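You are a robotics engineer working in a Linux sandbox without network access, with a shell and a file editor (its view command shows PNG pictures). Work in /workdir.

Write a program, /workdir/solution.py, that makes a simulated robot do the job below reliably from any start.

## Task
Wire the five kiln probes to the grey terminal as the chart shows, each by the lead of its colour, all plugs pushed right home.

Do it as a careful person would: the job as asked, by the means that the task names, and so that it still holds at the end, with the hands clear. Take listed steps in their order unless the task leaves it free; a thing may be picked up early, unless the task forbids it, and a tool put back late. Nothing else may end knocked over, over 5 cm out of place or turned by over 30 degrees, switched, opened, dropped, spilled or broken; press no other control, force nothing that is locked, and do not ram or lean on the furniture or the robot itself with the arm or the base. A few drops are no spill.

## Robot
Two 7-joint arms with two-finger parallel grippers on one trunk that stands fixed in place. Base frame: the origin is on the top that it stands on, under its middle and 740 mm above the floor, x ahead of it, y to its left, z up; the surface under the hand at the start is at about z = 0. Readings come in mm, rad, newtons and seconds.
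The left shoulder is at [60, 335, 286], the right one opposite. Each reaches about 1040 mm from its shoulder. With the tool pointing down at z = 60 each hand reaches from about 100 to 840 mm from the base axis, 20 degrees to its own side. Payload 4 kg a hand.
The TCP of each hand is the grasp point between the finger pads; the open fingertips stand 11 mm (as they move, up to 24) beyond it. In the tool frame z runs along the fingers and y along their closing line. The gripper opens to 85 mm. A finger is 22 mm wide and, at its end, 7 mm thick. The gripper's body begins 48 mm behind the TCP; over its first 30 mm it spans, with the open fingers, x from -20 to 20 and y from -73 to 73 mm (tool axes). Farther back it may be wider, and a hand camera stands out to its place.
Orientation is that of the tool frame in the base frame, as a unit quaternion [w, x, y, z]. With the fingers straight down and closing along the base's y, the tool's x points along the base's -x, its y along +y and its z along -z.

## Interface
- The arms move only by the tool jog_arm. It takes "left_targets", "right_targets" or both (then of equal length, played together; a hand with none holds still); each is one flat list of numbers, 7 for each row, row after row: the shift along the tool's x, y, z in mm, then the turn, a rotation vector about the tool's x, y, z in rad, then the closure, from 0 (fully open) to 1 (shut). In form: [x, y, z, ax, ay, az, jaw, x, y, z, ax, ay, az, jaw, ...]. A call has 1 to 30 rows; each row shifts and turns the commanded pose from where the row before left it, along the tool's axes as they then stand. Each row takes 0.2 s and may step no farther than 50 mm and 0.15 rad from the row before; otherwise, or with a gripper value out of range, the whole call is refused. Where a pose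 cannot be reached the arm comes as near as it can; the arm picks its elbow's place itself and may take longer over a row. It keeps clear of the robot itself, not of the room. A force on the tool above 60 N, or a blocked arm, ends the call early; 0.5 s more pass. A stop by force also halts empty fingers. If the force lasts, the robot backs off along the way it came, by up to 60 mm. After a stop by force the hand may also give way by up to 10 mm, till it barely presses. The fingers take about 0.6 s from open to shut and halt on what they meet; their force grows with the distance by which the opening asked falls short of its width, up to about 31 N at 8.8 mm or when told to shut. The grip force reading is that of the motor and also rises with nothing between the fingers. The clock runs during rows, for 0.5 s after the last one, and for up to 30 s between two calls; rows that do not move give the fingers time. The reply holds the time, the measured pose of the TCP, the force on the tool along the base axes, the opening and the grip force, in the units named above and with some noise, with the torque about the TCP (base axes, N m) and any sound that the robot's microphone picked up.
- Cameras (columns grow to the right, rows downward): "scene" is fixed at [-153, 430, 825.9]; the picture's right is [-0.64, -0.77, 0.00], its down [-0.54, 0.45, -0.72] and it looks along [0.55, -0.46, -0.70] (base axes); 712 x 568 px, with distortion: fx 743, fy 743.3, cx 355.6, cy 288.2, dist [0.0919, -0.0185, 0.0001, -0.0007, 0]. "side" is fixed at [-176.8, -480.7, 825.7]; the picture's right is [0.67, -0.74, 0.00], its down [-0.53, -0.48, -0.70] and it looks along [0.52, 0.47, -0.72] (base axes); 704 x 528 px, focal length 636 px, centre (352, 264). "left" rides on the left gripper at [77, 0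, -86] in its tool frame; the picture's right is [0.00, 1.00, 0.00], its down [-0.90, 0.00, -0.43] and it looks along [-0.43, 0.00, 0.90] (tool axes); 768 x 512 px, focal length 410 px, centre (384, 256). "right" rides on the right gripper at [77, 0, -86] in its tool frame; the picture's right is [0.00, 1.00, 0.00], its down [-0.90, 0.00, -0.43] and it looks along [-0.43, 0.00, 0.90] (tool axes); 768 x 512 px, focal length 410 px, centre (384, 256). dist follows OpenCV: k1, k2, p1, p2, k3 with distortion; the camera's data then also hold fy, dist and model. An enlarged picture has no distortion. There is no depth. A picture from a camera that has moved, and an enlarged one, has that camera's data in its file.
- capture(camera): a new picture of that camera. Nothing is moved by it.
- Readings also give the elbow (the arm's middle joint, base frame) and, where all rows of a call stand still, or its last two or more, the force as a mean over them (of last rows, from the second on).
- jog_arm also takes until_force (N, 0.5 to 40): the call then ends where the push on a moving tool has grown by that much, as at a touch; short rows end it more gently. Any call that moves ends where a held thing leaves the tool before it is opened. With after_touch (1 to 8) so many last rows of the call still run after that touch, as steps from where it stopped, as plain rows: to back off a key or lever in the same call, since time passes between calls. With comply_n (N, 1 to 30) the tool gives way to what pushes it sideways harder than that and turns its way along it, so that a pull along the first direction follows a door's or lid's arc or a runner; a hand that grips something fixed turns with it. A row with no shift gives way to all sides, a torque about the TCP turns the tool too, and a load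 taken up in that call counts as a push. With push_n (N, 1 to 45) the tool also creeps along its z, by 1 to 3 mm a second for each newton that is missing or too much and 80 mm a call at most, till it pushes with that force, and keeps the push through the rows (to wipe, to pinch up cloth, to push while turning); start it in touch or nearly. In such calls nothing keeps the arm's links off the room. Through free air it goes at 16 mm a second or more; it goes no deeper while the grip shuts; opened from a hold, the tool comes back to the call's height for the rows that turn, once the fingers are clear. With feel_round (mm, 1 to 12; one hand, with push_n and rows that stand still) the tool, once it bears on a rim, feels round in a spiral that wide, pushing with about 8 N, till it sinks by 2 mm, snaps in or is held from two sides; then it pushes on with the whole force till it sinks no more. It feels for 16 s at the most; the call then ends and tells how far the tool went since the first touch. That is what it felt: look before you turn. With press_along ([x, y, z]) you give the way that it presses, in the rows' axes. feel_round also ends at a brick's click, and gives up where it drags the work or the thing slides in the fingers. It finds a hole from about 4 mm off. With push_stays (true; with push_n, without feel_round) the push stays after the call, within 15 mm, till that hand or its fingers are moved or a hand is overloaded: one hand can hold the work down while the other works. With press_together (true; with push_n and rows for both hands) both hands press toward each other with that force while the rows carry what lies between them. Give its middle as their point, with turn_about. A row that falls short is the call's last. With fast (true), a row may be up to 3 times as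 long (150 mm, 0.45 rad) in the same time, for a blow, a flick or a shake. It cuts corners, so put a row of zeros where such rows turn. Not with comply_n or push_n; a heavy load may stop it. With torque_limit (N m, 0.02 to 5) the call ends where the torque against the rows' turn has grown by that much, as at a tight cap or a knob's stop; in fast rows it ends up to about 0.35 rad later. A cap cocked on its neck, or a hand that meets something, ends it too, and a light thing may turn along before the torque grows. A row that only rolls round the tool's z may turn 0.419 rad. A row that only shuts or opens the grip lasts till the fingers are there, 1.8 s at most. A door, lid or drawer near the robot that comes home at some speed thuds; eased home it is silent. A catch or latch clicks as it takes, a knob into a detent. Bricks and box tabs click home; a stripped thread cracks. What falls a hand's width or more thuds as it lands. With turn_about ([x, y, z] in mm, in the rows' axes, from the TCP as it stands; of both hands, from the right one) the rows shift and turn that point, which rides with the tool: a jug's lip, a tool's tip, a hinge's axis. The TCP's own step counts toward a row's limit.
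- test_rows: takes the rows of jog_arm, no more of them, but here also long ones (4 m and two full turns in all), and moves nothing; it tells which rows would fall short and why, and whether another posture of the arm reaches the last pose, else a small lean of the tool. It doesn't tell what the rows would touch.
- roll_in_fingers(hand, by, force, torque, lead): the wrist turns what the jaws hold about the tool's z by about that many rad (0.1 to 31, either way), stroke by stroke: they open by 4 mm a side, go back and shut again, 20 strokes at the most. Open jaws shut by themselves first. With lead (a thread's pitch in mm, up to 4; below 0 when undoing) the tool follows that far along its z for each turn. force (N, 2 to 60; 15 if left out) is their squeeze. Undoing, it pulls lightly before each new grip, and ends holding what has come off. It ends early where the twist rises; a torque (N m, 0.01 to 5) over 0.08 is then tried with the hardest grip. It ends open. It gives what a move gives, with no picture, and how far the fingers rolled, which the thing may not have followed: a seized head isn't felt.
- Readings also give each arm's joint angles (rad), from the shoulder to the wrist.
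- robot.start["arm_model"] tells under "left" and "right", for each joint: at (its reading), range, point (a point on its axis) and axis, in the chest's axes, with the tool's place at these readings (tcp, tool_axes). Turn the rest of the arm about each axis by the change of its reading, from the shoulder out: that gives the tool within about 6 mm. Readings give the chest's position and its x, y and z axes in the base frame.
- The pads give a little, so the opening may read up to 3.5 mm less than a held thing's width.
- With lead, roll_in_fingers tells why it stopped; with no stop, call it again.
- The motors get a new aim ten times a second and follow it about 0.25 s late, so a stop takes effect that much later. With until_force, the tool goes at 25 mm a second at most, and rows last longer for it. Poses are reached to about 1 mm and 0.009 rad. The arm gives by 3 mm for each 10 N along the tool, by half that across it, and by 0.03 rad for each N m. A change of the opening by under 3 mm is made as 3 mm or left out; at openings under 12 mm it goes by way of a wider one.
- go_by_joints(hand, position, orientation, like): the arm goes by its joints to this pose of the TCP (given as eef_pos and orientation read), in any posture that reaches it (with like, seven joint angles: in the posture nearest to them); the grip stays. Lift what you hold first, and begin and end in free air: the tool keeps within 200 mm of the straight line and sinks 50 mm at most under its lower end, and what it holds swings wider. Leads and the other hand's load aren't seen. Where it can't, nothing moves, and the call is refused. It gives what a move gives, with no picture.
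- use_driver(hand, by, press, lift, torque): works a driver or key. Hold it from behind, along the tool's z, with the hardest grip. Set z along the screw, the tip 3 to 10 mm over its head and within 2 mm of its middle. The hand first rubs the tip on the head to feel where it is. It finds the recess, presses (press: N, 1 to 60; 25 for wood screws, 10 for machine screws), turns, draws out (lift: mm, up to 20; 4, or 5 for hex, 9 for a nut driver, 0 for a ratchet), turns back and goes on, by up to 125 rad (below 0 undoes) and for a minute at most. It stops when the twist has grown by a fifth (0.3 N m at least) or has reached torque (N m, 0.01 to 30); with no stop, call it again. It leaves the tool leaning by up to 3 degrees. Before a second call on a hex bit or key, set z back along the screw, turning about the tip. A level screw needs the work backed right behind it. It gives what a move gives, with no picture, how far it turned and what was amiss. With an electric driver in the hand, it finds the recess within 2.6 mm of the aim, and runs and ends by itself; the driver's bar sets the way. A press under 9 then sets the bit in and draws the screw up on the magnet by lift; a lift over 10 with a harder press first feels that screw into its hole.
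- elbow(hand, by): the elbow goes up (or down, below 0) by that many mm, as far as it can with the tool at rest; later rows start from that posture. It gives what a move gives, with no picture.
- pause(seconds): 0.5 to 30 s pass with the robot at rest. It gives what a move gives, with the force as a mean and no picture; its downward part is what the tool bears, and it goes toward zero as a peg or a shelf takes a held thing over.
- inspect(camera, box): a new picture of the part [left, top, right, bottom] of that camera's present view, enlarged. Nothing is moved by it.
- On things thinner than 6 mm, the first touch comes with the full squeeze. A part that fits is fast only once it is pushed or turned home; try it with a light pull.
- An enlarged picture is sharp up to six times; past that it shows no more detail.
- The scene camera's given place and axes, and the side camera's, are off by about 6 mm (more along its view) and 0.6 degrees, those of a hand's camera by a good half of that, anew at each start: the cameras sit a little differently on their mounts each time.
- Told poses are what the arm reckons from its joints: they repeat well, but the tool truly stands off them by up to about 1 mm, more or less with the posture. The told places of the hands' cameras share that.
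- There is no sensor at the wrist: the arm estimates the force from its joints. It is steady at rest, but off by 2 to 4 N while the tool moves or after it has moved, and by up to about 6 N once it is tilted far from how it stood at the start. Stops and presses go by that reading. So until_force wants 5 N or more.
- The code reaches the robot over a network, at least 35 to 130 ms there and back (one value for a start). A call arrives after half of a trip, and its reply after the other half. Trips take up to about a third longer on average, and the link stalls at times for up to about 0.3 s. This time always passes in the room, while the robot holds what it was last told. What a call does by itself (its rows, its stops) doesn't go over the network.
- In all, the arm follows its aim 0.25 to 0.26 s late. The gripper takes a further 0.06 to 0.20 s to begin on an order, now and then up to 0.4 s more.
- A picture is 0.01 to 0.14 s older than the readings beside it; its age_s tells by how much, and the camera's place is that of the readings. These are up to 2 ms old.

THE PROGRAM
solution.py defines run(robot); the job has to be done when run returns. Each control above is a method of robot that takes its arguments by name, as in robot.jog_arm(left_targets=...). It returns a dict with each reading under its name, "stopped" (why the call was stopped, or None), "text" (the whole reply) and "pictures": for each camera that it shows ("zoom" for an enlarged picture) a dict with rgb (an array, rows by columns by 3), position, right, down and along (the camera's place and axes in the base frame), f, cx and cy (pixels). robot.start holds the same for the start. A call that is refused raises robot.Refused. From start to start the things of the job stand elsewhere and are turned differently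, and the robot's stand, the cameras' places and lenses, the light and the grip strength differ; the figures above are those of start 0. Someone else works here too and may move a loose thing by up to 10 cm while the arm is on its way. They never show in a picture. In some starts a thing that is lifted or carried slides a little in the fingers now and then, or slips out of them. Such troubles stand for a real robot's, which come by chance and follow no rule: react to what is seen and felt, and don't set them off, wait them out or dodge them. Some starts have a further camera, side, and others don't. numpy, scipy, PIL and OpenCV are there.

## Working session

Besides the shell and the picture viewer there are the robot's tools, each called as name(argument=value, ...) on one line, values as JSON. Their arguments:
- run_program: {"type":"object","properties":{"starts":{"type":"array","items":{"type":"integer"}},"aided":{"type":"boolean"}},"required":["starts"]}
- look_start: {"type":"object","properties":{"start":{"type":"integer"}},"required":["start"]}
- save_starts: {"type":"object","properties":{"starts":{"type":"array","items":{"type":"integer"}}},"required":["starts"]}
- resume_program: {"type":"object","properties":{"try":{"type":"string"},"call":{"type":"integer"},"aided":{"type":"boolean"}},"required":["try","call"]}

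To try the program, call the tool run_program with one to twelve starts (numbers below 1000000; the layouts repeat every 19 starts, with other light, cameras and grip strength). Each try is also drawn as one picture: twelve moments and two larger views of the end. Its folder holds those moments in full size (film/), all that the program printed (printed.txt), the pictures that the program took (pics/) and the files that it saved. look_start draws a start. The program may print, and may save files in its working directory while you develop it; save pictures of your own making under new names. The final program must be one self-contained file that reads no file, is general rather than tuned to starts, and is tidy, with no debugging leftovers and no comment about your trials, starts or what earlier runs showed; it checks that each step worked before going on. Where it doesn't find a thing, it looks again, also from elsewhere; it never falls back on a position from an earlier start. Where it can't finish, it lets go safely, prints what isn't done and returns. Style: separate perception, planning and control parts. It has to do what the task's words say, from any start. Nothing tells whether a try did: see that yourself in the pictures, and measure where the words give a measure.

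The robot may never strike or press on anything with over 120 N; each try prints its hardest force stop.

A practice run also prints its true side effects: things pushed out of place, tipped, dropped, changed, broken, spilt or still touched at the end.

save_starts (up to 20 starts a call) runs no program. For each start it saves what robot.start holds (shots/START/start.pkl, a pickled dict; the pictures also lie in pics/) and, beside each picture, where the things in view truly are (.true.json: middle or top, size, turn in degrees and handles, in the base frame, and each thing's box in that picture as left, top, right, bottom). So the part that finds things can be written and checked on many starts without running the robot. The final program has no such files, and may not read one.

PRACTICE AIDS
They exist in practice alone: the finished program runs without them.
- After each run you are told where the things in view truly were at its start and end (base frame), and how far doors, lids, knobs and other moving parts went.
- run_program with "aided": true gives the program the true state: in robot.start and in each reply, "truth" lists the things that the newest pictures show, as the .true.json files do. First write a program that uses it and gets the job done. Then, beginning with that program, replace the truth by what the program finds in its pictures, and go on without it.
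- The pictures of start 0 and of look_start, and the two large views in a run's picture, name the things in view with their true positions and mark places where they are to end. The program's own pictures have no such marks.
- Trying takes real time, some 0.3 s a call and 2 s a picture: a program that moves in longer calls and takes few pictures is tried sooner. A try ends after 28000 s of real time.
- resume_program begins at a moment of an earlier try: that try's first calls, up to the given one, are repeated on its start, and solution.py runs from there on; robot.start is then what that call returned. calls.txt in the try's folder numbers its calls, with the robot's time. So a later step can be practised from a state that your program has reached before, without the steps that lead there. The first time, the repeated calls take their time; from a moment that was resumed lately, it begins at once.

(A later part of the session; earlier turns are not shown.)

```bash
cd /workdir && cat src/e_table.py src/g_plan.py
```

```text
# ---------------------------------------------------------------------------
# Perception: leads on the table
# ---------------------------------------------------------------------------

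@dataclass(eq=False)
class Plug:
    """A loose plug: the place of its shoulder and the way its pin points."""
    colour: str
    xy: np.ndarray
    yaw: float
    score: float = 0.0
    table: "TableMap" = None

    def at(self, along, aside=0.0):
        return self.xy + along * heading(self.yaw) + aside * across(self.yaw)

    @property
    def middle(self):
        return self.at(-BARREL_LENGTH / 2)

    def spine(self):
        """Points along the plug and the raised start of its cable, and its radius at each."""
        along = np.arange(-BARREL_LENGTH - 25, PIN_LENGTH, 3.0)
        on_barrel = (along > 3 - BARREL_LENGTH) & (along < -3)
        return self.at(along[:, None]), np.where(on_barrel, BARREL_RADIUS, PIN_RADIUS)

    def cover(self, first, last):
        """How surely another cable lies across a stretch of the plug, from 0 to 1."""
        along = np.arange(first, last)
        lines = self.at(along[:, None], np.array([-6.0, -2.0, 0.0, 2.0, 6.0])[:, None, None])
        worst = 0.0
        for colour in set(COLOURS) - {self.colour}:
            share = self.table.read(self.table.shares[colour], lines)
            crossing = share[1:-1].mean(axis=0)
            if colour == "black":  # A pin has dark parts too, but none beside it.
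                crossing = np.minimum(crossing, ndimage.maximum_filter1d(share[[0, -1]], 11).min(axis=0))
            worst = max(worst, ndimage.uniform_filter1d(crossing, 3).max())
        return float(worst)


class TableMap:
    """A part of the table from above, with the share of each lead's colour in each cell."""

    def __init__(self, view, low, high, cell, hides=None, level=BARREL_RADIUS):
        self.low, self.middle, self.cell = np.array(low, float), np.add(low, high) / 2, cell
        points = at_height(mesh(low, high, cell), level)
        seen = view.shows(points) & ~(hides(view, points) if hides else np.False_)
        rgb = view.sample(points)
        self.seen = seen.astype(np.float32)
        tint = rgb / self.bare_table(rgb, seen)
        shares = colour_shares(tint)
        shares[..., -1] = np.maximum(shares[..., -1], self.black_lines(tint, shares[..., :-1].max(axis=-1)))
        shares *= self.seen[..., None]
        self.shares = dict(zip(COLOURS, np.moveaxis(shares, -1, 0).copy()))
        self.clutter = shares.max(axis=-1)

    def bare_table(self, rgb, seen):
        """The colour that the table would have in each cell with nothing on it."""
        stride = int(round(5 / self.cell))
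        coarse, known = rgb[::stride, ::stride], seen[::stride, ::stride]
        if known.sum() < 100:
            return np.full(3, 255, np.float32)
        usual = np.median(coarse[known], axis=0)
        coarse = np.where(known[..., None], coarse, usual).astype(np.uint8)
        local = cv2.blur(cv2.medianBlur(coarse, 15).astype(np.float32), (5, 5))
        return np.maximum(cv2.resize(local, rgb.shape[1::-1]), 0.4 * usual)

    def black_lines(self, tint, coloured):
        """The share of thin black cable, which blurs to a colourless line that is darker than both its sides."""
        def disc(width):
            return cv2.getStructuringElement(cv2.MORPH_ELLIPSE, (int(width / self.cell) | 1,) * 2)

        smooth = cv2.GaussianBlur(tint, (0, 0), 0.6 / self.cell)
        sides = cv2.morphologyEx(smooth, cv2.MORPH_CLOSE, disc(9))
        dip = 1 - smooth / np.maximum(sides, 0.5)
        least, most = dip.min(axis=-1), dip.max(axis=-1)
        share = ramp(least, 0.2, 0.4) * ramp(least / (most + 1e-6), 0.7, 0.8) * ramp(sides.mean(axis=-1), 0.45, 0.55)
        return share * ramp(cv2.dilate(coloured, disc(4)), 0.5, 0.0)

    def read(self, layer, points):
        return lookup(layer, ((points - self.low) / self.cell)[..., ::-1])

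    def plugs(self, colour):
        """The plugs of a colour, the surest first."""
        share = self.shares[colour]
        bulk = cv2.GaussianBlur(share, (0, 0), 4.5 / self.cell)
        peaks = np.argwhere((bulk > 0.55) & (bulk == cv2.dilate(bulk, np.ones((int(12 / self.cell),) * 2))))
        peaks = sorted(peaks, key=lambda peak: -bulk[tuple(peak)])[:8]
        return distinct([self.fit_plug(colour, self.low + self.cell * peak) for peak in peaks])

    def fit_plug(self, colour, near):
        """The plug whose barrel best covers the patch of colour at that place."""
        half = BARREL_LENGTH / 2
        barrel = rectangle(1 - half, half - 1, -6.5, 6.5, 2.0)
        outline = rectangle(-half - 5, half + 5, 5.0, 11.0, 2.0)
        flank = outline[(np.abs(outline) > (half + 1, 8.5)).any(axis=1)]

        def cover(part, pose, layer=self.shares[colour]):
            return self.read(layer, place(part, pose[..., :2], pose[..., 2])).mean(axis=-1)

        def fit(pose):
            return cover(barrel, pose) - (cover(flank, pose) + cover(-flank, pose)) / 2

        trials = grid(*[np.arange(-9, 9.1, 3)] * 2, np.radians(np.arange(0, 180, 12))) + (*near, 0)
        pose, _ = climb(fit, trials[np.argmax(fit(trials))], [1.5, 1.5, 0.1])
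        ahead, behind = (self.cable_towards(colour, pose[:2], pose[2] + turn) for turn in (0, np.pi))
        yaw = wrap(pose[2] + (np.pi if ahead > behind else 0))
        score = cover(barrel, pose) - max(cover(flank, pose), cover(-flank, pose))
        score *= min(1.0, 0.4 + 2 * abs(ahead - behind)) * cover(np.vstack([flank, -flank]), pose, self.seen) ** 2
        return Plug(colour, pose[:2] + half * heading(yaw), yaw, float(score), self)

    def stretches(self, colour):
        """Straight pieces of that colour's cable, each given as a plug lying there, both ways round."""
        share = self.shares[colour]
        cells = np.argwhere(cv2.GaussianBlur(share, (0, 0), 1.5 / self.cell) > 0.45) * self.cell + self.low
        line = rectangle(-18, 18, -1, 1, 2.0)
        asides, yaws = grid(np.arange(-4, 4.1, 1.0), np.radians(np.arange(0, 180, 5))).T
        found = []
        for near in cells[np.unique(cells // 25, axis=0, return_index=True)[1]]:
            middles = near + asides[:, None] * across(yaws).T
            on, left, right = (self.read(share, place(line + (0, shift), middles, yaws)).mean(axis=-1)
                               for shift in (0, 7, -7))
            scores = on - np.maximum(left, right)
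            best = np.argmax(scores)
            if scores[best] > 0.6:
                found += [Plug(colour, middles[best] + BARREL_LENGTH / 2 * heading(yaw), yaw, scores[best], self)
                          for yaw in (yaws[best], yaws[best] - np.pi)]
        return found

    def cable_towards(self, colour, middle, yaw):
        """How well a cable of that colour leaves a barrel in that direction."""
        lengths = np.arange(35.0 if colour == "black" else 20.0, 76.0, 2.5)  # A pin may look black too.
        slants, bends = grid(np.linspace(-0.2, 0.2, 7), np.linspace(-0.008, 0.008, 9)).T[..., None]
        aside = slants * lengths + bends * np.maximum(lengths - 25, 0) ** 2
        on, left, right = (self.read(self.shares[colour], middle + lengths[:, None] * heading(yaw)
                                     + (aside[..., None] + shift) * across(yaw)) for shift in (0, 8, -8))
        return (on - np.maximum(left, right)).mean(axis=-1).max()


def barrel_ends(view, sockets, face):
    """For each socket with a barrel of its colour before it, how far before the face that barrel ends."""
    barrel, behind = rectangle(1, 17, -6, 6), rectangle(-6, -1, 5, 7)
    trials = grid(np.arange(-60, -20, 0.5), np.arange(-6, 6.1, 1.0))
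    ends = {}
    for socket in sockets:
        mouth = np.array([face, socket.xy[1]])
        table = TableMap(view, mouth - (130, 100), mouth + (-1, 100), 0.5, level=SOCKET_HEIGHT)
        inside, left, right = (table.read(table.shares[socket.colour], trials[:, None] + part + mouth).mean(axis=-1)
                               for part in (barrel, behind, behind * (1, -1)))
        score = inside - (left + right) / 2
        if score.max() > 0.4:
            ends[socket] = -trials[np.argmax(score), 0]
    return ends


def distinct(plugs):
    """The plugs, the surest first, with each one named once."""
    kept = []
    for plug in sorted(plugs, key=lambda plug: -plug.score):
        if plug.score > 0.35 and all(distance(plug.middle, other.middle) > 14 for other in kept):
            kept.append(plug)
    return kept


def loose_plugs(tables, close_looks, row):
    """Of each colour as many plugs as sockets are empty. A close look overrules the maps near its middle."""
    plugs = []
    for colour in COLOURS:
        wanted = sum(not socket.filled for socket in row.of(colour))
        if wanted:
            seen = [plug for table in tables for plug in table.plugs(colour)]
            for table in close_looks:
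                seen = [plug for plug in seen if distance(plug.middle, table.middle) > 30]
                seen += [plug for plug in table.plugs(colour) if distance(plug.middle, table.middle) <= 30]
            plugs += distinct(seen)[:wanted]
    return plugs


# ---------------------------------------------------------------------------
# Planning
# ---------------------------------------------------------------------------

@dataclass(frozen=True)
class Grip:
    """A way to take a plug that lies on the table."""
    name: str
    along: float        # where on the plug the pads go
    depth: float        # how far beyond the TCP the plug's axis then is
    gap: float          # the opening on the way down
    widths: tuple       # between which openings the plug is truly held
    turns: tuple        # the tool's yaw against the plug's, in degrees
    pitches: tuple      # the tool's lean, in degrees
    asides: tuple       # how far the pads may stand off the plug's axis
    slide: float        # how far to draw the plug along itself, out from under cables
    free: tuple         # the stretch of the plug that no cable may lie on
    cost: float


BY_BARREL = Grip("barrel", -20, 19.5, 24, (12.5, 16.5), (0, 180), (0,), (0,), -35, (-34, -5), 0.0)
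BY_ENDS = Grip("ends", -15, 23.0, 42, (26, 32.5), (90, -90), (0, -20, -40), (0, -5, 5), 0, (-46, 16), 0.2)
BY_NECK = Grip("neck", -44, 19.5, 18, (0.5, 9), (0, 180), (0,), (0,), -70, (-58, -31), 0.6)
BY_PIN = Grip("pin", 16, 19.5, 18, (2, 8), (0, 180), (0,), (0,), 70, (2, 30), 0.7)
BY_CABLE = Grip("cable", -15, 15.0, 18, (0.5, 7), (0,), (0,), (0,), 0, (-29, -1), 3.5)
PLUG_GRIPS = (BY_BARREL, BY_ENDS, BY_NECK, BY_PIN)
USUAL_HOLD = Hold(-BY_BARREL.along, BY_BARREL.depth)

TRAVEL_HEIGHT = 130.0
STANDOFF = 15.0
NEAR_FACE = 125.0


@dataclass
class Step:
    """One plug taken by one hand: into a socket, or with none, to a better place on the table."""
    hand: str
    plug: Plug
    grip: Grip
    turn: float
    pitch: float
    aside: float
    socket: Socket = None
    risk: float = 0.0
    cost: float = 0.0

    @property
    def key(self):
        return self.plug.colour, self.grip.name, self.hand

    def pose(self, slide=0.0):
        yaw = wrist_yaw(SIDES[self.hand], self.plug.yaw + self.turn)
        spot = at_height(self.plug.at(self.grip.along + slide, self.aside), BARREL_RADIUS)
        return np.array([*(spot - self.grip.depth * tool_axes(yaw, self.pitch)[:, 2]), yaw, self.pitch])


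def lifted(pose, height=TRAVEL_HEIGHT):
    return np.array([pose[0], pose[1], max(pose[2], height), *pose[3:]])


def backed_off(pose, length):
    """The pose with the tool drawn back along its fingers."""
    return np.array([*(pose[:3] - length * tool_axes(*pose[3:])[:, 2]), *pose[3:]])


def socket_pose(mouth, hold, gap):
    """The pose in which a held plug points at a socket, its pin's tip that far from it."""
    pitch = -np.sign(hold.rise) * max(abs(hold.rise) - np.radians(2), 0.0)
    tip = held_points(np.array([hold.ahead, hold.below, hold.rise]), np.array([[PIN_LENGTH, 0.0, 0.0]]))[0]
    return np.array([*(at_height(mouth, SOCKET_HEIGHT) - gap * FORWARD - tool_axes(0.0, pitch) @ tip), 0.0, pitch])


def wrist_offset(side, pose):
    return pose[:3] - WRIST_LENGTH * tool_axes(*pose[3:])[:, 2] - np.multiply(SHOULDER, (1, side, 1))


def in_reach(side, pose, margin=0.0):
    stretch = np.linalg.norm(wrist_offset(side, pose))
    return WRIST_REACH[0] + margin < stretch < WRIST_REACH[1] - margin and abs(side * pose[3] - WRIST_MIDDLE) < WRIST_SWING


def route(side, start, goal):
    """Poses from start to goal, raised where the wrist would come too near to the shoulder."""
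    poses = np.linspace(start, goal, 9)[1:]
    rises = np.zeros(len(poses))
    for k, pose in enumerate(poses[:-1]):
        offset = wrist_offset(side, pose)
        rises[k] = max(np.sqrt(max((WRIST_REACH[0] + 5) ** 2 - offset[:2] @ offset[:2], 0.0)) - max(offset[2], 0.0), 0.0)
    poses[:, 2] += rises
    return list(poses) if rises.any() else [np.array(goal, float)]


@lru_cache(maxsize=None)
def gripper_points(gap):
    """Points all through the fingers, the gripper's body and its camera, in the tool's frame."""
    tip, pad = tip_length(gap), gap / 2
    depths = (-100, -80, -65, -20, -15, tip - 6, tip)
    widths = (38, 22, 20, 19, 12, 11, 11)
    spans = (67, 67, 67, pad + 29, pad + 13, pad + 12.5, pad + PAD_THICKNESS)
    points = [at_height(rectangle(50, 105, -25, 25, 8), -60)]
    for z in np.arange(tip, depths[0], -6.0):
        width, span = np.interp(z, depths, widths), np.interp(z, depths, spans)
        points.append(at_height(rectangle(-width, width, -span, span, 8), z))
    return np.vstack(points)


def hits_row(row, pose, gap):
    """Whether the hand, come down to this pose, would meet a case or a plug in one."""
    x, y, z = (gripper_points(gap) @ tool_axes(*pose[3:]).T + pose[:3]).T
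    hit = (x > row.face - 3) & (y > row.ends[0]) & (y < row.ends[1]) & (z < CASE_HEIGHT + 4)
    for socket in row.filled():
        hit |= (x > row.face - 55) & (np.abs(y - socket.xy[1]) < 12) & (z < SOCKET_HEIGHT + 12)
    return hit.any()


def grip_risk(step, plugs, row):
    """A cost for what lies on the plug or where the fingers go; infinite if the grip can't be made."""
    plug, grip, pose = step.plug, step.grip, step.pose()
    if not in_reach(SIDES[step.hand], pose) or hits_row(row, pose, grip.gap):
        return np.inf
    pad = rectangle(-PAD_HALF_WIDTH, PAD_HALF_WIDTH, grip.widths[1] / 2 + 2, grip.gap / 2 + PAD_THICKNESS, 2.0)
    zone = place(np.vstack([pad, -pad]), plug.at(grip.along, step.aside), pose[3])
    risk = 4.0 * ramp(plug.cover(*grip.free), 0.3, 0.6)
    for other in plugs:
        if 14 < distance(other.middle, plug.middle) < 150:
            spine, radii = other.spine()
            room = (distance(zone[:, None], spine) - radii).min(axis=0)
            tall = radii > PIN_RADIUS if grip is BY_ENDS else radii > 0
            risk += 3.0 * ramp(room[tall].min(), 3, 0)
    if grip is not BY_ENDS:
        hanging = any(distance(socket.xy, plug.middle) < 150 for socket in row.filled())
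        risk += (5.0 if hanging else 1.5) * plug.table.read(plug.table.clutter, zone).mean()
    return risk


def can_slide(step, row):
    pose = step.pose(step.grip.slide)
    return in_reach(SIDES[step.hand], pose) and not hits_row(row, pose, step.grip.widths[1])


def stands_before(plug, socket):
    """Whether a cable hanging from that socket would be in the way of taking this plug."""
    return socket.xy[0] - plug.middle[0] < NEAR_FACE and abs(socket.xy[1] - plug.middle[1]) < 80


def socket_cost(step, socket, plugs, row):
    """A cost for taking the plug to that socket: curls in its cable, dragging, and plugs hemmed in."""
    side, plug = SIDES[step.hand], step.plug
    if not in_reach(side, socket_pose(socket.xy, USUAL_HOLD, -PIN_LENGTH)):
        return np.inf
    partner = next(other for other in row.of(plug.colour) if other is not socket)
    outer = np.sign(socket.xy[1] - partner.xy[1])
    cost = 0.8 * (side != outer) + 4.0 * max(abs(step.pose()[3]) / np.pi - 0.75, 0.0)
    for other in plugs:
        if other is not plug:
            cost += 2.0 * stands_before(other, socket)
            if other.colour == plug.colour:
                cost += 4.0 * (np.sign(plug.xy[1] - other.xy[1]) != outer)
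                cost += 0.003 * max(distance(other.middle, socket.xy) - CABLE_LENGTH, 0.0)
    return cost


def ways_to_take(plug, grips, plugs, row, setbacks):
    """Every way in which a hand could take the plug with one of these grips."""
    for hand, grip in product(SIDES, grips):
        for turn, pitch, aside in product(np.radians(grip.turns), np.radians(grip.pitches), grip.asides):
            step = Step(hand, plug, grip, turn, pitch, aside)
            step.risk = grip_risk(step, plugs, row)
            step.cost = step.risk + 1.5 * setbacks[step.key]
            if step.cost < np.inf:
                yield step


def moving_cost(step, row):
    """A cost for taking the plug that way only to lay it elsewhere."""
    _, y, _, yaw, pitch = step.pose()
    cost = 1.6 + step.grip.cost + 0.5 * abs(pitch) + 0.02 * abs(step.aside) + 0.15 * abs(yaw)
    cost += 0.001 * max(-SIDES[step.hand] * y, 0.0)
    return cost + 2.0 * (step.grip in (BY_NECK, BY_PIN) and not can_slide(step, row))


def plug_steps(plugs, row, setbacks):
    """All that could be done with the plugs. Those near the cases and those of a lead half done go first."""
    steps = []
    for plug in plugs:
        room = row.face - plug.middle[0]
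        urgency = 0.003 * room - 2.0 * (room < NEAR_FACE) - 1.8 * any(socket.filled for socket in row.of(plug.colour))
        ways = list(ways_to_take(plug, PLUG_GRIPS, plugs, row, setbacks))
        ready = False
        for step, socket in product(ways, row.of(plug.colour)):
            if step.grip is BY_BARREL and step.turn == 0 and not socket.filled:
                cost = step.cost + socket_cost(step, socket, plugs, row)
                ready |= step.cost < 1.2 and cost < np.inf and abs(step.pose()[3]) < np.pi
                steps.append(replace(step, socket=socket, cost=cost + urgency))
        needless = 5.0 * (ready and room > NEAR_FACE) + 1.0 * ready + 0.7 * setbacks[plug.colour]
        steps += [replace(step, cost=step.cost + moving_cost(step, row) + urgency + needless) for step in ways]
    return [step for step in steps if step.cost < np.inf]


def cable_steps(tables, plugs, row, setbacks):
    """Ways to take an unfinished lead by its cable, best near a loose end, so as to draw that into the open."""
    steps = []
    for colour in {socket.colour for socket in row.empty()}:
        ends = [plug.middle for plug in plugs if plug.colour == colour]
        fixed = [socket.xy for socket in row.of(colour) if socket.filled]
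        for piece in (piece for table in tables for piece in table.stretches(colour)):
            if all(distance(piece.middle, xy) > 120 for xy in fixed):
                if len(ends + fixed) == 2:
                    remote = min(distance(piece.middle, xy) for xy in ends)
                else:
                    remote = CABLE_LENGTH - max((distance(piece.middle, xy) for xy in ends + fixed), default=0.0)
                steps += [replace(step, cost=step.cost + moving_cost(step, row) + 0.01 * remote)
                          for step in ways_to_take(piece, [BY_CABLE], plugs, row, setbacks)]
    return steps


def haul_goal(side, pose):
    """Where to take a cable that is held in this pose, away from the cases."""
    goals = [pose + (-back, -side * inward, 0, 0, 0) for back, inward in product((150, 100, 50), (0, 80, 160))]
    return next((goal for goal in goals if goal[0] > 120 and in_reach(side, goal)), pose)


def free_place(step, start, tables, plugs, row):
    """The step's plug, now with its shoulder at start, as it should be laid down to be easily taken."""
    plug = step.plug
    poses = grid(*[np.arange(-225, 226, 15.0)] * 2, np.radians((-50, -25, 0, 25, 50))) + (*start, plug.yaw)
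    poses = poses[(np.abs(poses[:, 1] - np.mean(row.ends)) < 520) & (poses[:, 0] > 130) & (poses[:, 0] < row.face - 80)]
    lengthwise = (poses[:, :2] - start) @ heading(plug.yaw)
    zone = place(rectangle(-55, 35, -24, 24, 3.0), poses[:, :2], poses[:, 2])
    cost = 6 * np.max([table.read(table.clutter, zone) for table in tables], axis=0).mean(axis=1)
    cost += 0.03 * np.maximum(zone[..., 0].max(axis=1) - 24 - (row.face - NEAR_FACE - 10), 0)
    cost += 0.004 * distance(poses[:, :2], start) + 0.5 * np.abs(poses[:, 2] - plug.yaw)
    cost += 0.005 * np.abs(lengthwise) + 0.01 * np.maximum(np.abs(poses[:, 1]) - 430, 0)
    cost += 2.0 * (distance(poses[:, :2], plug.xy) < 40)
    for other in plugs:
        if distance(other.middle, plug.middle) > 14:
            cost += 0.05 * np.maximum(70 - distance(poses[:, :2], other.xy), 0)
    for socket in row.of(plug.colour):
        if socket.filled:
            cost += 0.05 * np.maximum(distance(poses[:, :2], socket.xy - (40, 0)) - (CABLE_LENGTH - 25), 0)
    for pose in poses[np.argsort(cost)]:
        laid = replace(plug, xy=pose[:2], yaw=pose[2])
        put = replace(step, plug=laid, pitch=0.0).pose()
        takers = [hand for hand, side in SIDES.items() if side * wrap(laid.yaw) > -0.3
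                  and in_reach(side, Step(hand, laid, BY_BARREL, 0.0, 0.0, 0.0).pose(), margin=35)]
        if takers and in_reach(SIDES[step.hand], put, margin=5) and abs(put[3] - step.pose()[3]) < np.pi:
            return laid
    return plug
```

```bash
cd /workdir && cat src/h_hand.py src/i_job.py
```

```text
# ---------------------------------------------------------------------------
# Control: hands
# ---------------------------------------------------------------------------

class Setback(Exception):
    """A step didn't work."""


class Hand:
    """An arm with its gripper and camera. A pose is (x, y, z, yaw, pitch) of the TCP."""

    def __init__(self, robot, name):
        self.robot, self.name, self.side = robot, name, SIDES[name]
        self.parking = np.array([500.0, self.side * 460.0, 380.0, self.side * 1.0, 0.0])
        self.gap = FULL_OPENING
        self.read(robot.start)
        self.mount = Mount(robot.start["pictures"][name], self.tcp, self.axes)

    def read(self, reply):
        self.tcp = np.array(reply[f"{self.name}_eef_pos"], float)
        self.axes = axes_of(reply[f"{self.name}_orientation"])
        self.opening = reply[f"{self.name}_opening"]
        self.joints = reply[f"{self.name}_joint angles"]
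        self.stopped = reply["stopped"]
        self.snapped = "heard: snap" in reply["text"]

    @property
    def pose(self):
        yaw = wrist_yaw(self.side, bearing(self.axes[:, 1]) - np.pi / 2)
        return np.array([*self.tcp, yaw, np.arctan2(self.axes[:2, 2] @ heading(yaw), -self.axes[2, 2])])

    def is_at(self, pose):
        miss = self.pose - pose
        return np.linalg.norm(miss[:3]) < 8 and np.linalg.norm(miss[3:]) < 0.06

    def holds(self, grip):
        return self.gap == 0 and grip.widths[0] < self.opening < grip.widths[1]

    def row(self, shift=(0.0, 0.0, 0.0), turn=(0.0, 0.0, 0.0)):
        return [*map(float, shift), *map(float, turn), 1.0 - self.gap / FULL_OPENING]

    def rows_through(self, poses, stride=45.0, swing=0.135):
        """Rows that take the tool from where it is through the poses."""
        rows, last, axes = [], self.pose, self.axes
        lean = Rotation.from_matrix(axes.T @ tool_axes(*last[3:])).as_rotvec()
        if np.linalg.norm(lean) > 0.012:
            count = int(np.linalg.norm(lean) / swing) + 1
            rows, axes = [self.row(turn=lean / count)] * count, tool_axes(*last[3:])
        for goal in np.array(poses, float):
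            change = goal - last
            count = int(max(np.linalg.norm(change[:3]) / stride, np.linalg.norm(change[3:]) / swing)) + 1
            for pose in np.linspace(last, goal, count + 1)[1:]:
                turned = tool_axes(*pose[3:])
                rows.append(self.row(change[:3] @ axes / count, Rotation.from_matrix(axes.T @ turned).as_rotvec()))
                axes = turned
            last = goal
        return rows

    def can_follow(self, poses, other):
        """Whether the arm can go through the poses once the other one has made way, by the robot's own test."""
        away = other.rows_through([other.parking], stride=1000.0, swing=1.5)
        own = [self.row()] * len(away) + self.rows_through(poses, stride=1000.0, swing=1.5)
        return "fall short" not in self.robot.test_rows(**next(calls({self: own, other: away})))["text"]

    def move(self, *poses, stride=45.0):
        """Goes through the poses. A stray cable that slips from the fingers only interrupts it."""
        goal = poses[-1]
        for _ in range(3):
            play({self: self.rows_through(poses, stride)})
            if "left the tool" not in (self.stopped or "") or self.opening < 0.5:
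                break
            poses = [pose for pose in poses if distance(pose[:3], goal[:3]) <= distance(self.tcp, goal[:3])]
        if self.stopped or not self.is_at(goal):
            raise Setback("the arm didn't get there")

    def shift(self, vector):
        count = int(np.linalg.norm(vector) / 20) + 1
        play({self: [self.row(np.dot(vector, self.axes) / count)] * count})

    def press(self, vector, force):
        """Goes gently along the vector and tells whether it met that force on the way."""
        count = min(int(np.linalg.norm(vector) / 4) + 1, MOST_ROWS)
        play({self: [self.row(np.dot(vector, self.axes) / count)] * count}, until_force=force)
        return bool(self.stopped)

    def grip(self, gap):
        self.gap = gap
        play({self: [self.row()]})

    def go_easy(self, pose):
        """Goes to a pose in free air by the joints, in a posture that leaves them all room to turn."""
        orientation = np.roll(Rotation.from_matrix(tool_axes(*pose[3:])).as_quat(), 1)
        with suppress(self.robot.Refused):
            self.read(self.robot.go_by_joints(hand=self.name, position=[float(v) for v in pose[:3]],
                                              orientation=orientation.tolist(), like=list(EASY_JOINTS)))

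    def view(self, picture):
        return View(picture, self.mount, self.opening)

    def look(self):
        return self.view(self.robot.capture(camera=self.name)["pictures"][self.name])

    def zoom(self, box):
        return self.view(self.robot.inspect(camera=self.name, box=box)["pictures"]["zoom"])

    def zoom_on(self, points):
        return self.zoom(self.mount.box_round((np.asarray(points) - self.tcp) @ self.axes))


def calls(rows):
    """The arguments of the calls that hold the rows of one hand, or of both together."""
    length = max(map(len, rows.values()))
    rows = {hand: own + [hand.row()] * (length - len(own)) for hand, own in rows.items()}
    for first in range(0, length, MOST_ROWS):
        yield {f"{hand.name}_targets": sum(own[first:first + MOST_ROWS], []) for hand, own in rows.items()}


def play(rows, **options):
    for targets in calls(rows):
        reply = next(iter(rows)).robot.jog_arm(**targets, **options)
        for hand in rows:
            hand.read(reply)
        if reply["stopped"] or "out of reach" in reply["text"]:
            break


def travel(goals):
    """Takes empty hands up and over to their goals, together if that works, else one by one."""
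    def rows(hand):
        top = lifted(hand.pose)
        rising = [top] if hand.tcp[2] < TRAVEL_HEIGHT - 5 else []
        return hand.rows_through(rising + route(hand.side, top, np.array(goals[hand], float)))

    play({hand: rows(hand) for hand in goals})
    for hand, goal in goals.items():
        if not hand.is_at(goal):
            play({hand: rows(hand)})


# ---------------------------------------------------------------------------
# Control: handling a plug
# ---------------------------------------------------------------------------

TOUCH, RIM_FORCE, SEAT_FORCES, PROOF_FORCE = 6, 8, (25, 30, 35), 18
RIM_SEARCH = ((0, 0), (0, 2.5), (0, -2.5), (2.5, 0), (-2.5, 0), (0, 5), (0, -5))
RELEASE_GAP = 28.0
CASE_CLEARANCE = 16.5


def pick_up(hand, step, row):
    """Takes the plug, draws it out from under what may lie on it and lifts it. Gives the hold by the barrel."""
    pose = step.pose()
    above = backed_off(pose, 18)
    hand.gap = step.grip.gap
    hand.move(lifted(above, hand.tcp[2] - 10), above, stride=30)
    if hand.press(pose[:3] - hand.tcp, TOUCH):
        hand.shift(-1.5 * hand.axes[:, 2])
    hand.grip(0)
    if not hand.holds(step.grip):
        hand.grip(step.grip.gap)
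        raise Setback("the fingers missed it")
    hold = Hold((step.plug.xy - hand.tcp[:2]) @ heading(step.plug.yaw), hand.tcp[2] - BARREL_RADIUS)
    out = step.pose(step.grip.slide) if can_slide(step, row) else pose
    hand.move(lifted(out, out[2] + 12), lifted(out), stride=25)
    return hold


def carry(hand, grip, goal):
    hand.move(*route(hand.side, hand.pose, lifted(goal)), goal, stride=32)
    if not hand.holds(grip):
        raise Setback("it slipped out of the fingers")


def set_down(hand, height, gap):
    if hand.press((height - hand.tcp[2]) * UP, TOUCH):
        hand.shift(1.5 * UP)
    hand.grip(gap)


def lay_down(hand, step):
    """Lays the held plug where the step has it."""
    pose = step.pose()
    carry(hand, step.grip, lifted(pose, pose[2] + 20))
    set_down(hand, pose[2] + (3 if step.grip is BY_ENDS else 0.5), step.grip.gap)


def haul(hand):
    """Draws the held cable away from the cases, as far as it comes freely, and lays it down."""
    low = hand.pose
    low[2] = TIP_SHUT + 6
    hand.press(haul_goal(hand.side, low)[:3] + 30 * UP - hand.tcp, TOUCH)
    set_down(hand, low[2], BY_CABLE.gap)


def line_up(hand, socket, expected):
    """Looks at the held plug and the socket before it. Gives the socket's mouth and the hold."""
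    view = hand.zoom_on(grid((-STANDOFF - 82, 10), (-22, 22), (-6, 6)) + at_height(socket.xy, SOCKET_HEIGHT))
    hold = find_hold(view, expected)
    if hold.support < 0.3 or not (13 < hold.ahead < 28 and hold.below < TIP_SHUT - 0.5 and abs(hold.rise) < 0.16):
        raise Setback("it sits badly in the fingers")
    spots = socket_spots(view, socket.xy - 9, socket.xy + 9)
    return max(spots, key=lambda spot: spot[1])[0] if spots else socket.xy, hold


def enter(hand, mouth, hold):
    """Puts the pin's tip into the socket, feeling round it if it meets the rim."""
    for aside, higher in RIM_SEARCH:
        start = socket_pose(mouth, hold, 6) + (0, aside, higher, 0, 0)
        hand.move(start, stride=10)
        if not hand.press(16 * FORWARD, RIM_FORCE) or hand.tcp[0] - start[0] > 12:
            return
        hand.shift(-6 * FORWARD)
    raise Setback("the pin found no way in")


def seat(hand, face, snapped=False):
    """Pushes the held plug in till it has snapped and goes no farther, and lets go.

    If it slides so far in the fingers that they may bear on the case, they take it again farther back.
    """
    for force in SEAT_FORCES:
        for push in (force, PROOF_FORCE):
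            firm = hand.press((face + 12 - hand.tcp[0]) * FORWARD, push)
            snapped |= hand.snapped
            if not firm:
                hand.shift(-10 * FORWARD)
        if not hand.holds(BY_BARREL):
            raise Setback("it slipped out of the fingers")
        if snapped and face - hand.tcp[0] > CASE_CLEARANCE:
            break
        hand.grip(BY_BARREL.gap)
        hand.shift(min(face - 23 - hand.tcp[0], -1.0) * FORWARD)
        hand.grip(0)
    if not snapped:
        raise Setback("it didn't snap home")
    hand.grip(RELEASE_GAP)


def plug_in(hand, socket, hold):
    carry(hand, BY_BARREL, socket_pose(socket.xy, hold, STANDOFF))
    mouth, hold = line_up(hand, socket, hold)
    enter(hand, mouth, hold)
    seat(hand, mouth[0])
    socket.filled = True


def let_go(hand, row):
    """Sets down whatever the hand still holds, clear of the cases."""
    if hand.gap > 0:
        return
    if hand.opening > 0.5 and hand.tcp[2] > 45:
        if hand.tcp[2] < TRAVEL_HEIGHT - 20 and row.face - hand.tcp[0] < 65:
            hand.shift((row.face - 65 - hand.tcp[0]) * FORWARD)
        spot = hand.pose
        spot[2], spot[4] = BARREL_RADIUS + (BY_ENDS.depth + 3 if hand.opening > 20 else BY_BARREL.depth), 0.0
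        if row.face - spot[0] < NEAR_FACE or not in_reach(hand.side, spot):
            spot = haul_goal(hand.side, spot)
        play({hand: hand.rows_through([lifted(spot, hand.tcp[2]), lifted(spot, 60)], stride=30)})
        set_down(hand, spot[2], hand.opening + 12)
    else:
        hand.grip(max(hand.opening + 12, BY_BARREL.gap))


# ---------------------------------------------------------------------------
# Control: the job
# ---------------------------------------------------------------------------

MOST_STEPS, MOST_CHECKS = 60, 4


class Job:
    def __init__(self, robot):
        self.robot = robot
        self.hands = {name: Hand(robot, name) for name in SIDES}
        self.row = None
        self.setbacks = Counter()
        self.close_looks = []

    def other(self, hand):
        return next(other for other in self.hands.values() if other is not hand)

    def stand(self, x, y, spread, z, pitch):
        """Holds the open hands side by side over the table."""
        travel({hand: (x, y + hand.side * spread, z, 0.0, np.radians(pitch)) for hand in self.hands.values()})
        if any(hand.gap < FULL_OPENING for hand in self.hands.values()):
            for hand in self.hands.values():
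                hand.gap = FULL_OPENING
            play({hand: [hand.row()] for hand in self.hands.values()})
        return self.hands.values()

    def send(self, hand, pose):
        """Takes one hand to a pose and the other out of its way."""
        travel({self.other(hand): self.other(hand).parking, hand: pose})
        return hand.is_at(pose)

    def prepare(self):
        """Takes the working posture and finds out where the hand cameras truly sit."""
        for hand in self.hands.values():
            first = hand.view(self.robot.start["pictures"][hand.name])
            hand.go_easy((380, hand.side * 200, 350, 0, 0))
            hand.mount.error = mount_error([first, hand.look()])

    def locate_terminal(self):
        for x, spread, z, pitch in ((290, 120, 290, 22), (350, 220, 300, 28), (280, 250, 330, 12)):
            for hand in self.stand(x, 0, spread, z, pitch):
                terminal = find_terminal(hand.look())
                if terminal is not None:
                    return terminal
        raise Setback("the terminal wasn't found")

    def read_sockets(self, terminal, spread):
        sockets = []
        for hand in self.stand(max(terminal[0] - 150, 280), terminal[1], spread, 275, 25):
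            for stretch in ((-40, spread - 40), (spread - 90, spread + 210)):
                low, high = sorted(terminal[1] + hand.side * np.array(stretch))
                view = hand.zoom_on(grid([terminal[0]], (low, high), (20, 100)))
                sockets += find_sockets(view, terminal, low, high)
        return sockets

    def read_wiring(self, terminal, aside, pitch):
        hand = self.hands["left" if terminal[1] + aside > 0 else "right"]
        self.send(hand, (terminal[0] - 70, terminal[1] + aside, 400, 0.0, np.radians(pitch)))
        view = hand.look()
        bars = find_bars(view, terminal[0])
        return read_chart(hand.zoom(box_round_bars(view, bars)), terminal[0]) if bars else None

    def study(self):
        """Finds all sockets and, from the chart, the colour of the lead for each."""
        terminal = self.locate_terminal()
        sockets = []
        for spread, aside, pitch in ((210, 0, 37), (280, -120, 43), (160, 120, 32), (240, -60, 48)):
            fresh = self.read_sockets(terminal, spread)
            sockets = [socket for k, socket in enumerate(fresh + sockets)
                       if all(distance(socket.xy, other.xy) > 20 for other in (fresh + sockets)[:k])]
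            chart = self.read_wiring(terminal, aside, pitch)
            named = chart and match_labels(chart, sockets)
            if named:
                self.row = Row(named)
                return
        raise Setback("the chart and the sockets' labels couldn't be matched")

    def map_table(self, back, spread, z, pitch):
        """Maps the table from both hands, whose arms are first unwound if they need it."""
        tables = []
        for hand in self.stand(self.row.face - back, 0, spread, z, pitch):
            if distance(hand.joints[:3], EASY_JOINTS[:3]) > 1.2:
                hand.go_easy((self.row.face - back, hand.side * spread, z, 0, np.radians(pitch)))
            tables.append(TableMap(hand.look(), (30, -700), (self.row.face, 700), 1.0, self.row.hides))
        return tables

    def feasible(self, step):
        hand, pose = self.hands[step.hand], step.pose()
        path = [*route(hand.side, hand.pose, lifted(pose)), pose, lifted(pose)]
        if step.socket:
            before, home = (socket_pose(step.socket.xy, USUAL_HOLD, gap) for gap in (STANDOFF, -PIN_LENGTH))
            path += [*route(hand.side, lifted(pose), lifted(before)), before, home]
        return hand.can_follow(path, self.other(hand))

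    def best(self, steps):
        return next(filter(self.feasible, sorted(steps, key=lambda step: step.cost)[:15]), None)

    def choose(self):
        """The best next step, with the maps and plugs behind it. Missing plugs are sought from other places."""
        tables = []
        for viewpoint in ((25, 200, 420, -26), (0, 290, 330, -35), (60, 110, 330, -12)):
            tables += self.map_table(*viewpoint)
            plugs = loose_plugs(tables, self.close_looks, self.row)
            steps = plug_steps(plugs, self.row, self.setbacks)
            if len(plugs) == len(self.row.empty()) or any(step.cost < 3 for step in steps):
                break
        step = self.best(step for step in steps if step.cost < 5)
        if not step:
            steps = [step for step in steps if step.cost >= 5]
            step = self.best(steps + cable_steps(tables[:2], plugs, self.row, self.setbacks))
        return step, tables, plugs

    def look_closely(self, hand, step):
        """The step, set right by a picture from just over its plug, or None if that asks for another step."""
        pose, aim = step.pose(), step.plug
        if not self.send(hand, backed_off(pose, (TRAVEL_HEIGHT - pose[2]) / np.cos(pose[4]))):
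            raise Setback("the arm didn't get there")
        table = TableMap(hand.look(), aim.middle - 100, aim.middle + 100, 0.5, self.row.hides)
        self.close_looks.append(table)
        plugs = [plug for colour in COLOURS for plug in table.plugs(colour)]
        for plug in table.stretches(aim.colour) if step.grip is BY_CABLE else plugs:
            if plug.colour == aim.colour and distance(plug.middle, aim.middle) < 30 and abs(wrap(plug.yaw - aim.yaw)) < 0.7:
                seen = replace(step, plug=plug)
                risk = grip_risk(seen, [other for other in plugs if other.score > 0.5], self.row)
                if abs(seen.pose()[3] - pose[3]) < 0.8 and risk < step.risk + len(self.close_looks) + 0.5:
                    return seen
        return None

    def make(self, step, tables, plugs):
        hand, colour = self.hands[step.hand], step.plug.colour
        try:
            seen = self.look_closely(hand, step)
            if not seen:
                self.setbacks[step.key] += 0.3
                return
            self.close_looks = []
            hold = pick_up(hand, seen, self.row)
            if step.socket:
                plug_in(hand, step.socket, hold)
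                self.setbacks = Counter({key: count for key, count in self.setbacks.items() if colour not in key})
            elif step.grip is BY_CABLE:
                haul(hand)
            else:
                self.setbacks[colour] += 1
                start = seen.plug.at(step.grip.slide * can_slide(seen, self.row))
                lay_down(hand, replace(seen, plug=free_place(seen, start, tables, plugs, self.row), pitch=0.0))
        except (Setback, self.robot.Refused) as setback:
            print(f"The {colour} plug needs another try: {setback}.")
            self.setbacks[step.key] += 1
            let_go(hand, self.row)

    def check(self):
        """Looks down on the sockets. Notes plugs that are out, presses in those that stand proud."""
        middle, face = np.mean(self.row.ends), self.row.face
        gaps = {}
        for ahead, spread in ((20, 190), (55, 120), (0, 250)):
            if len(gaps) == len(self.row.filled()):
                break
            for hand in self.stand(face + ahead, middle, spread, 300, -20):
                sockets = [socket for socket in self.row.filled() if hand.side * (socket.xy[1] - middle) >= 0]
                ends = barrel_ends(hand.look(), sockets, face)
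                usual = np.median(list(ends.values())) if len(ends) > 2 else BARREL_LENGTH
                gaps = {socket: end - usual for socket, end in ends.items()} | gaps
        for socket in self.row.filled():
            socket.filled = socket in gaps
        proud = [socket for socket, gap in gaps.items() if gap > 2.5]
        for socket in proud:
            self.press_in(socket, gaps[socket])
        return not proud and not self.row.empty()

    def press_in(self, socket, gap):
        hand = self.hands["left" if socket.xy[1] > 0 else "right"]
        pose = socket_pose(socket.xy, USUAL_HOLD, gap - PIN_LENGTH)
        try:
            self.send(hand, lifted(pose))
            hand.gap = RELEASE_GAP
            hand.move(lifted(pose), lifted(pose, pose[2] + 18), stride=20)
            hand.press(pose[:3] - hand.tcp, TOUCH)
            hand.grip(0)
            if hand.holds(BY_BARREL):
                seat(hand, socket.xy[0], snapped=True)
        except Setback as setback:
            print(f"The {socket.colour} plug couldn't be pressed in: {setback}.")
        hand.grip(RELEASE_GAP)

    def wire(self):
        checks = 0
        for _ in range(MOST_STEPS):
            step, tables, plugs = self.choose() if self.row.empty() else (None, [], [])
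            if step:
                self.make(step, tables, plugs)
                continue
            if self.check():
                return
            checks += 1
            self.close_looks = []
            if checks == MOST_CHECKS:
                break
        missing = [f"the {socket.colour} lead isn't in at the {'terminal' if socket.on_terminal else 'probe'}"
                   for socket in self.row.empty()]
        raise Setback(", ".join(missing) or "a plug still seems to stand proud")

    def give_up(self):
        with suppress(self.robot.Refused):
            for hand in self.hands.values():
                let_go(hand, self.row)
            self.stand(380, 0, 200, 350, 0)


def run(robot):
    job = Job(robot)
    try:
        job.prepare()
        job.study()
        job.wire()
        print("All five probes are wired.")
    except (Setback, robot.Refused) as trouble:
        print(f"Not done: {trouble}.")
        job.give_up()
```

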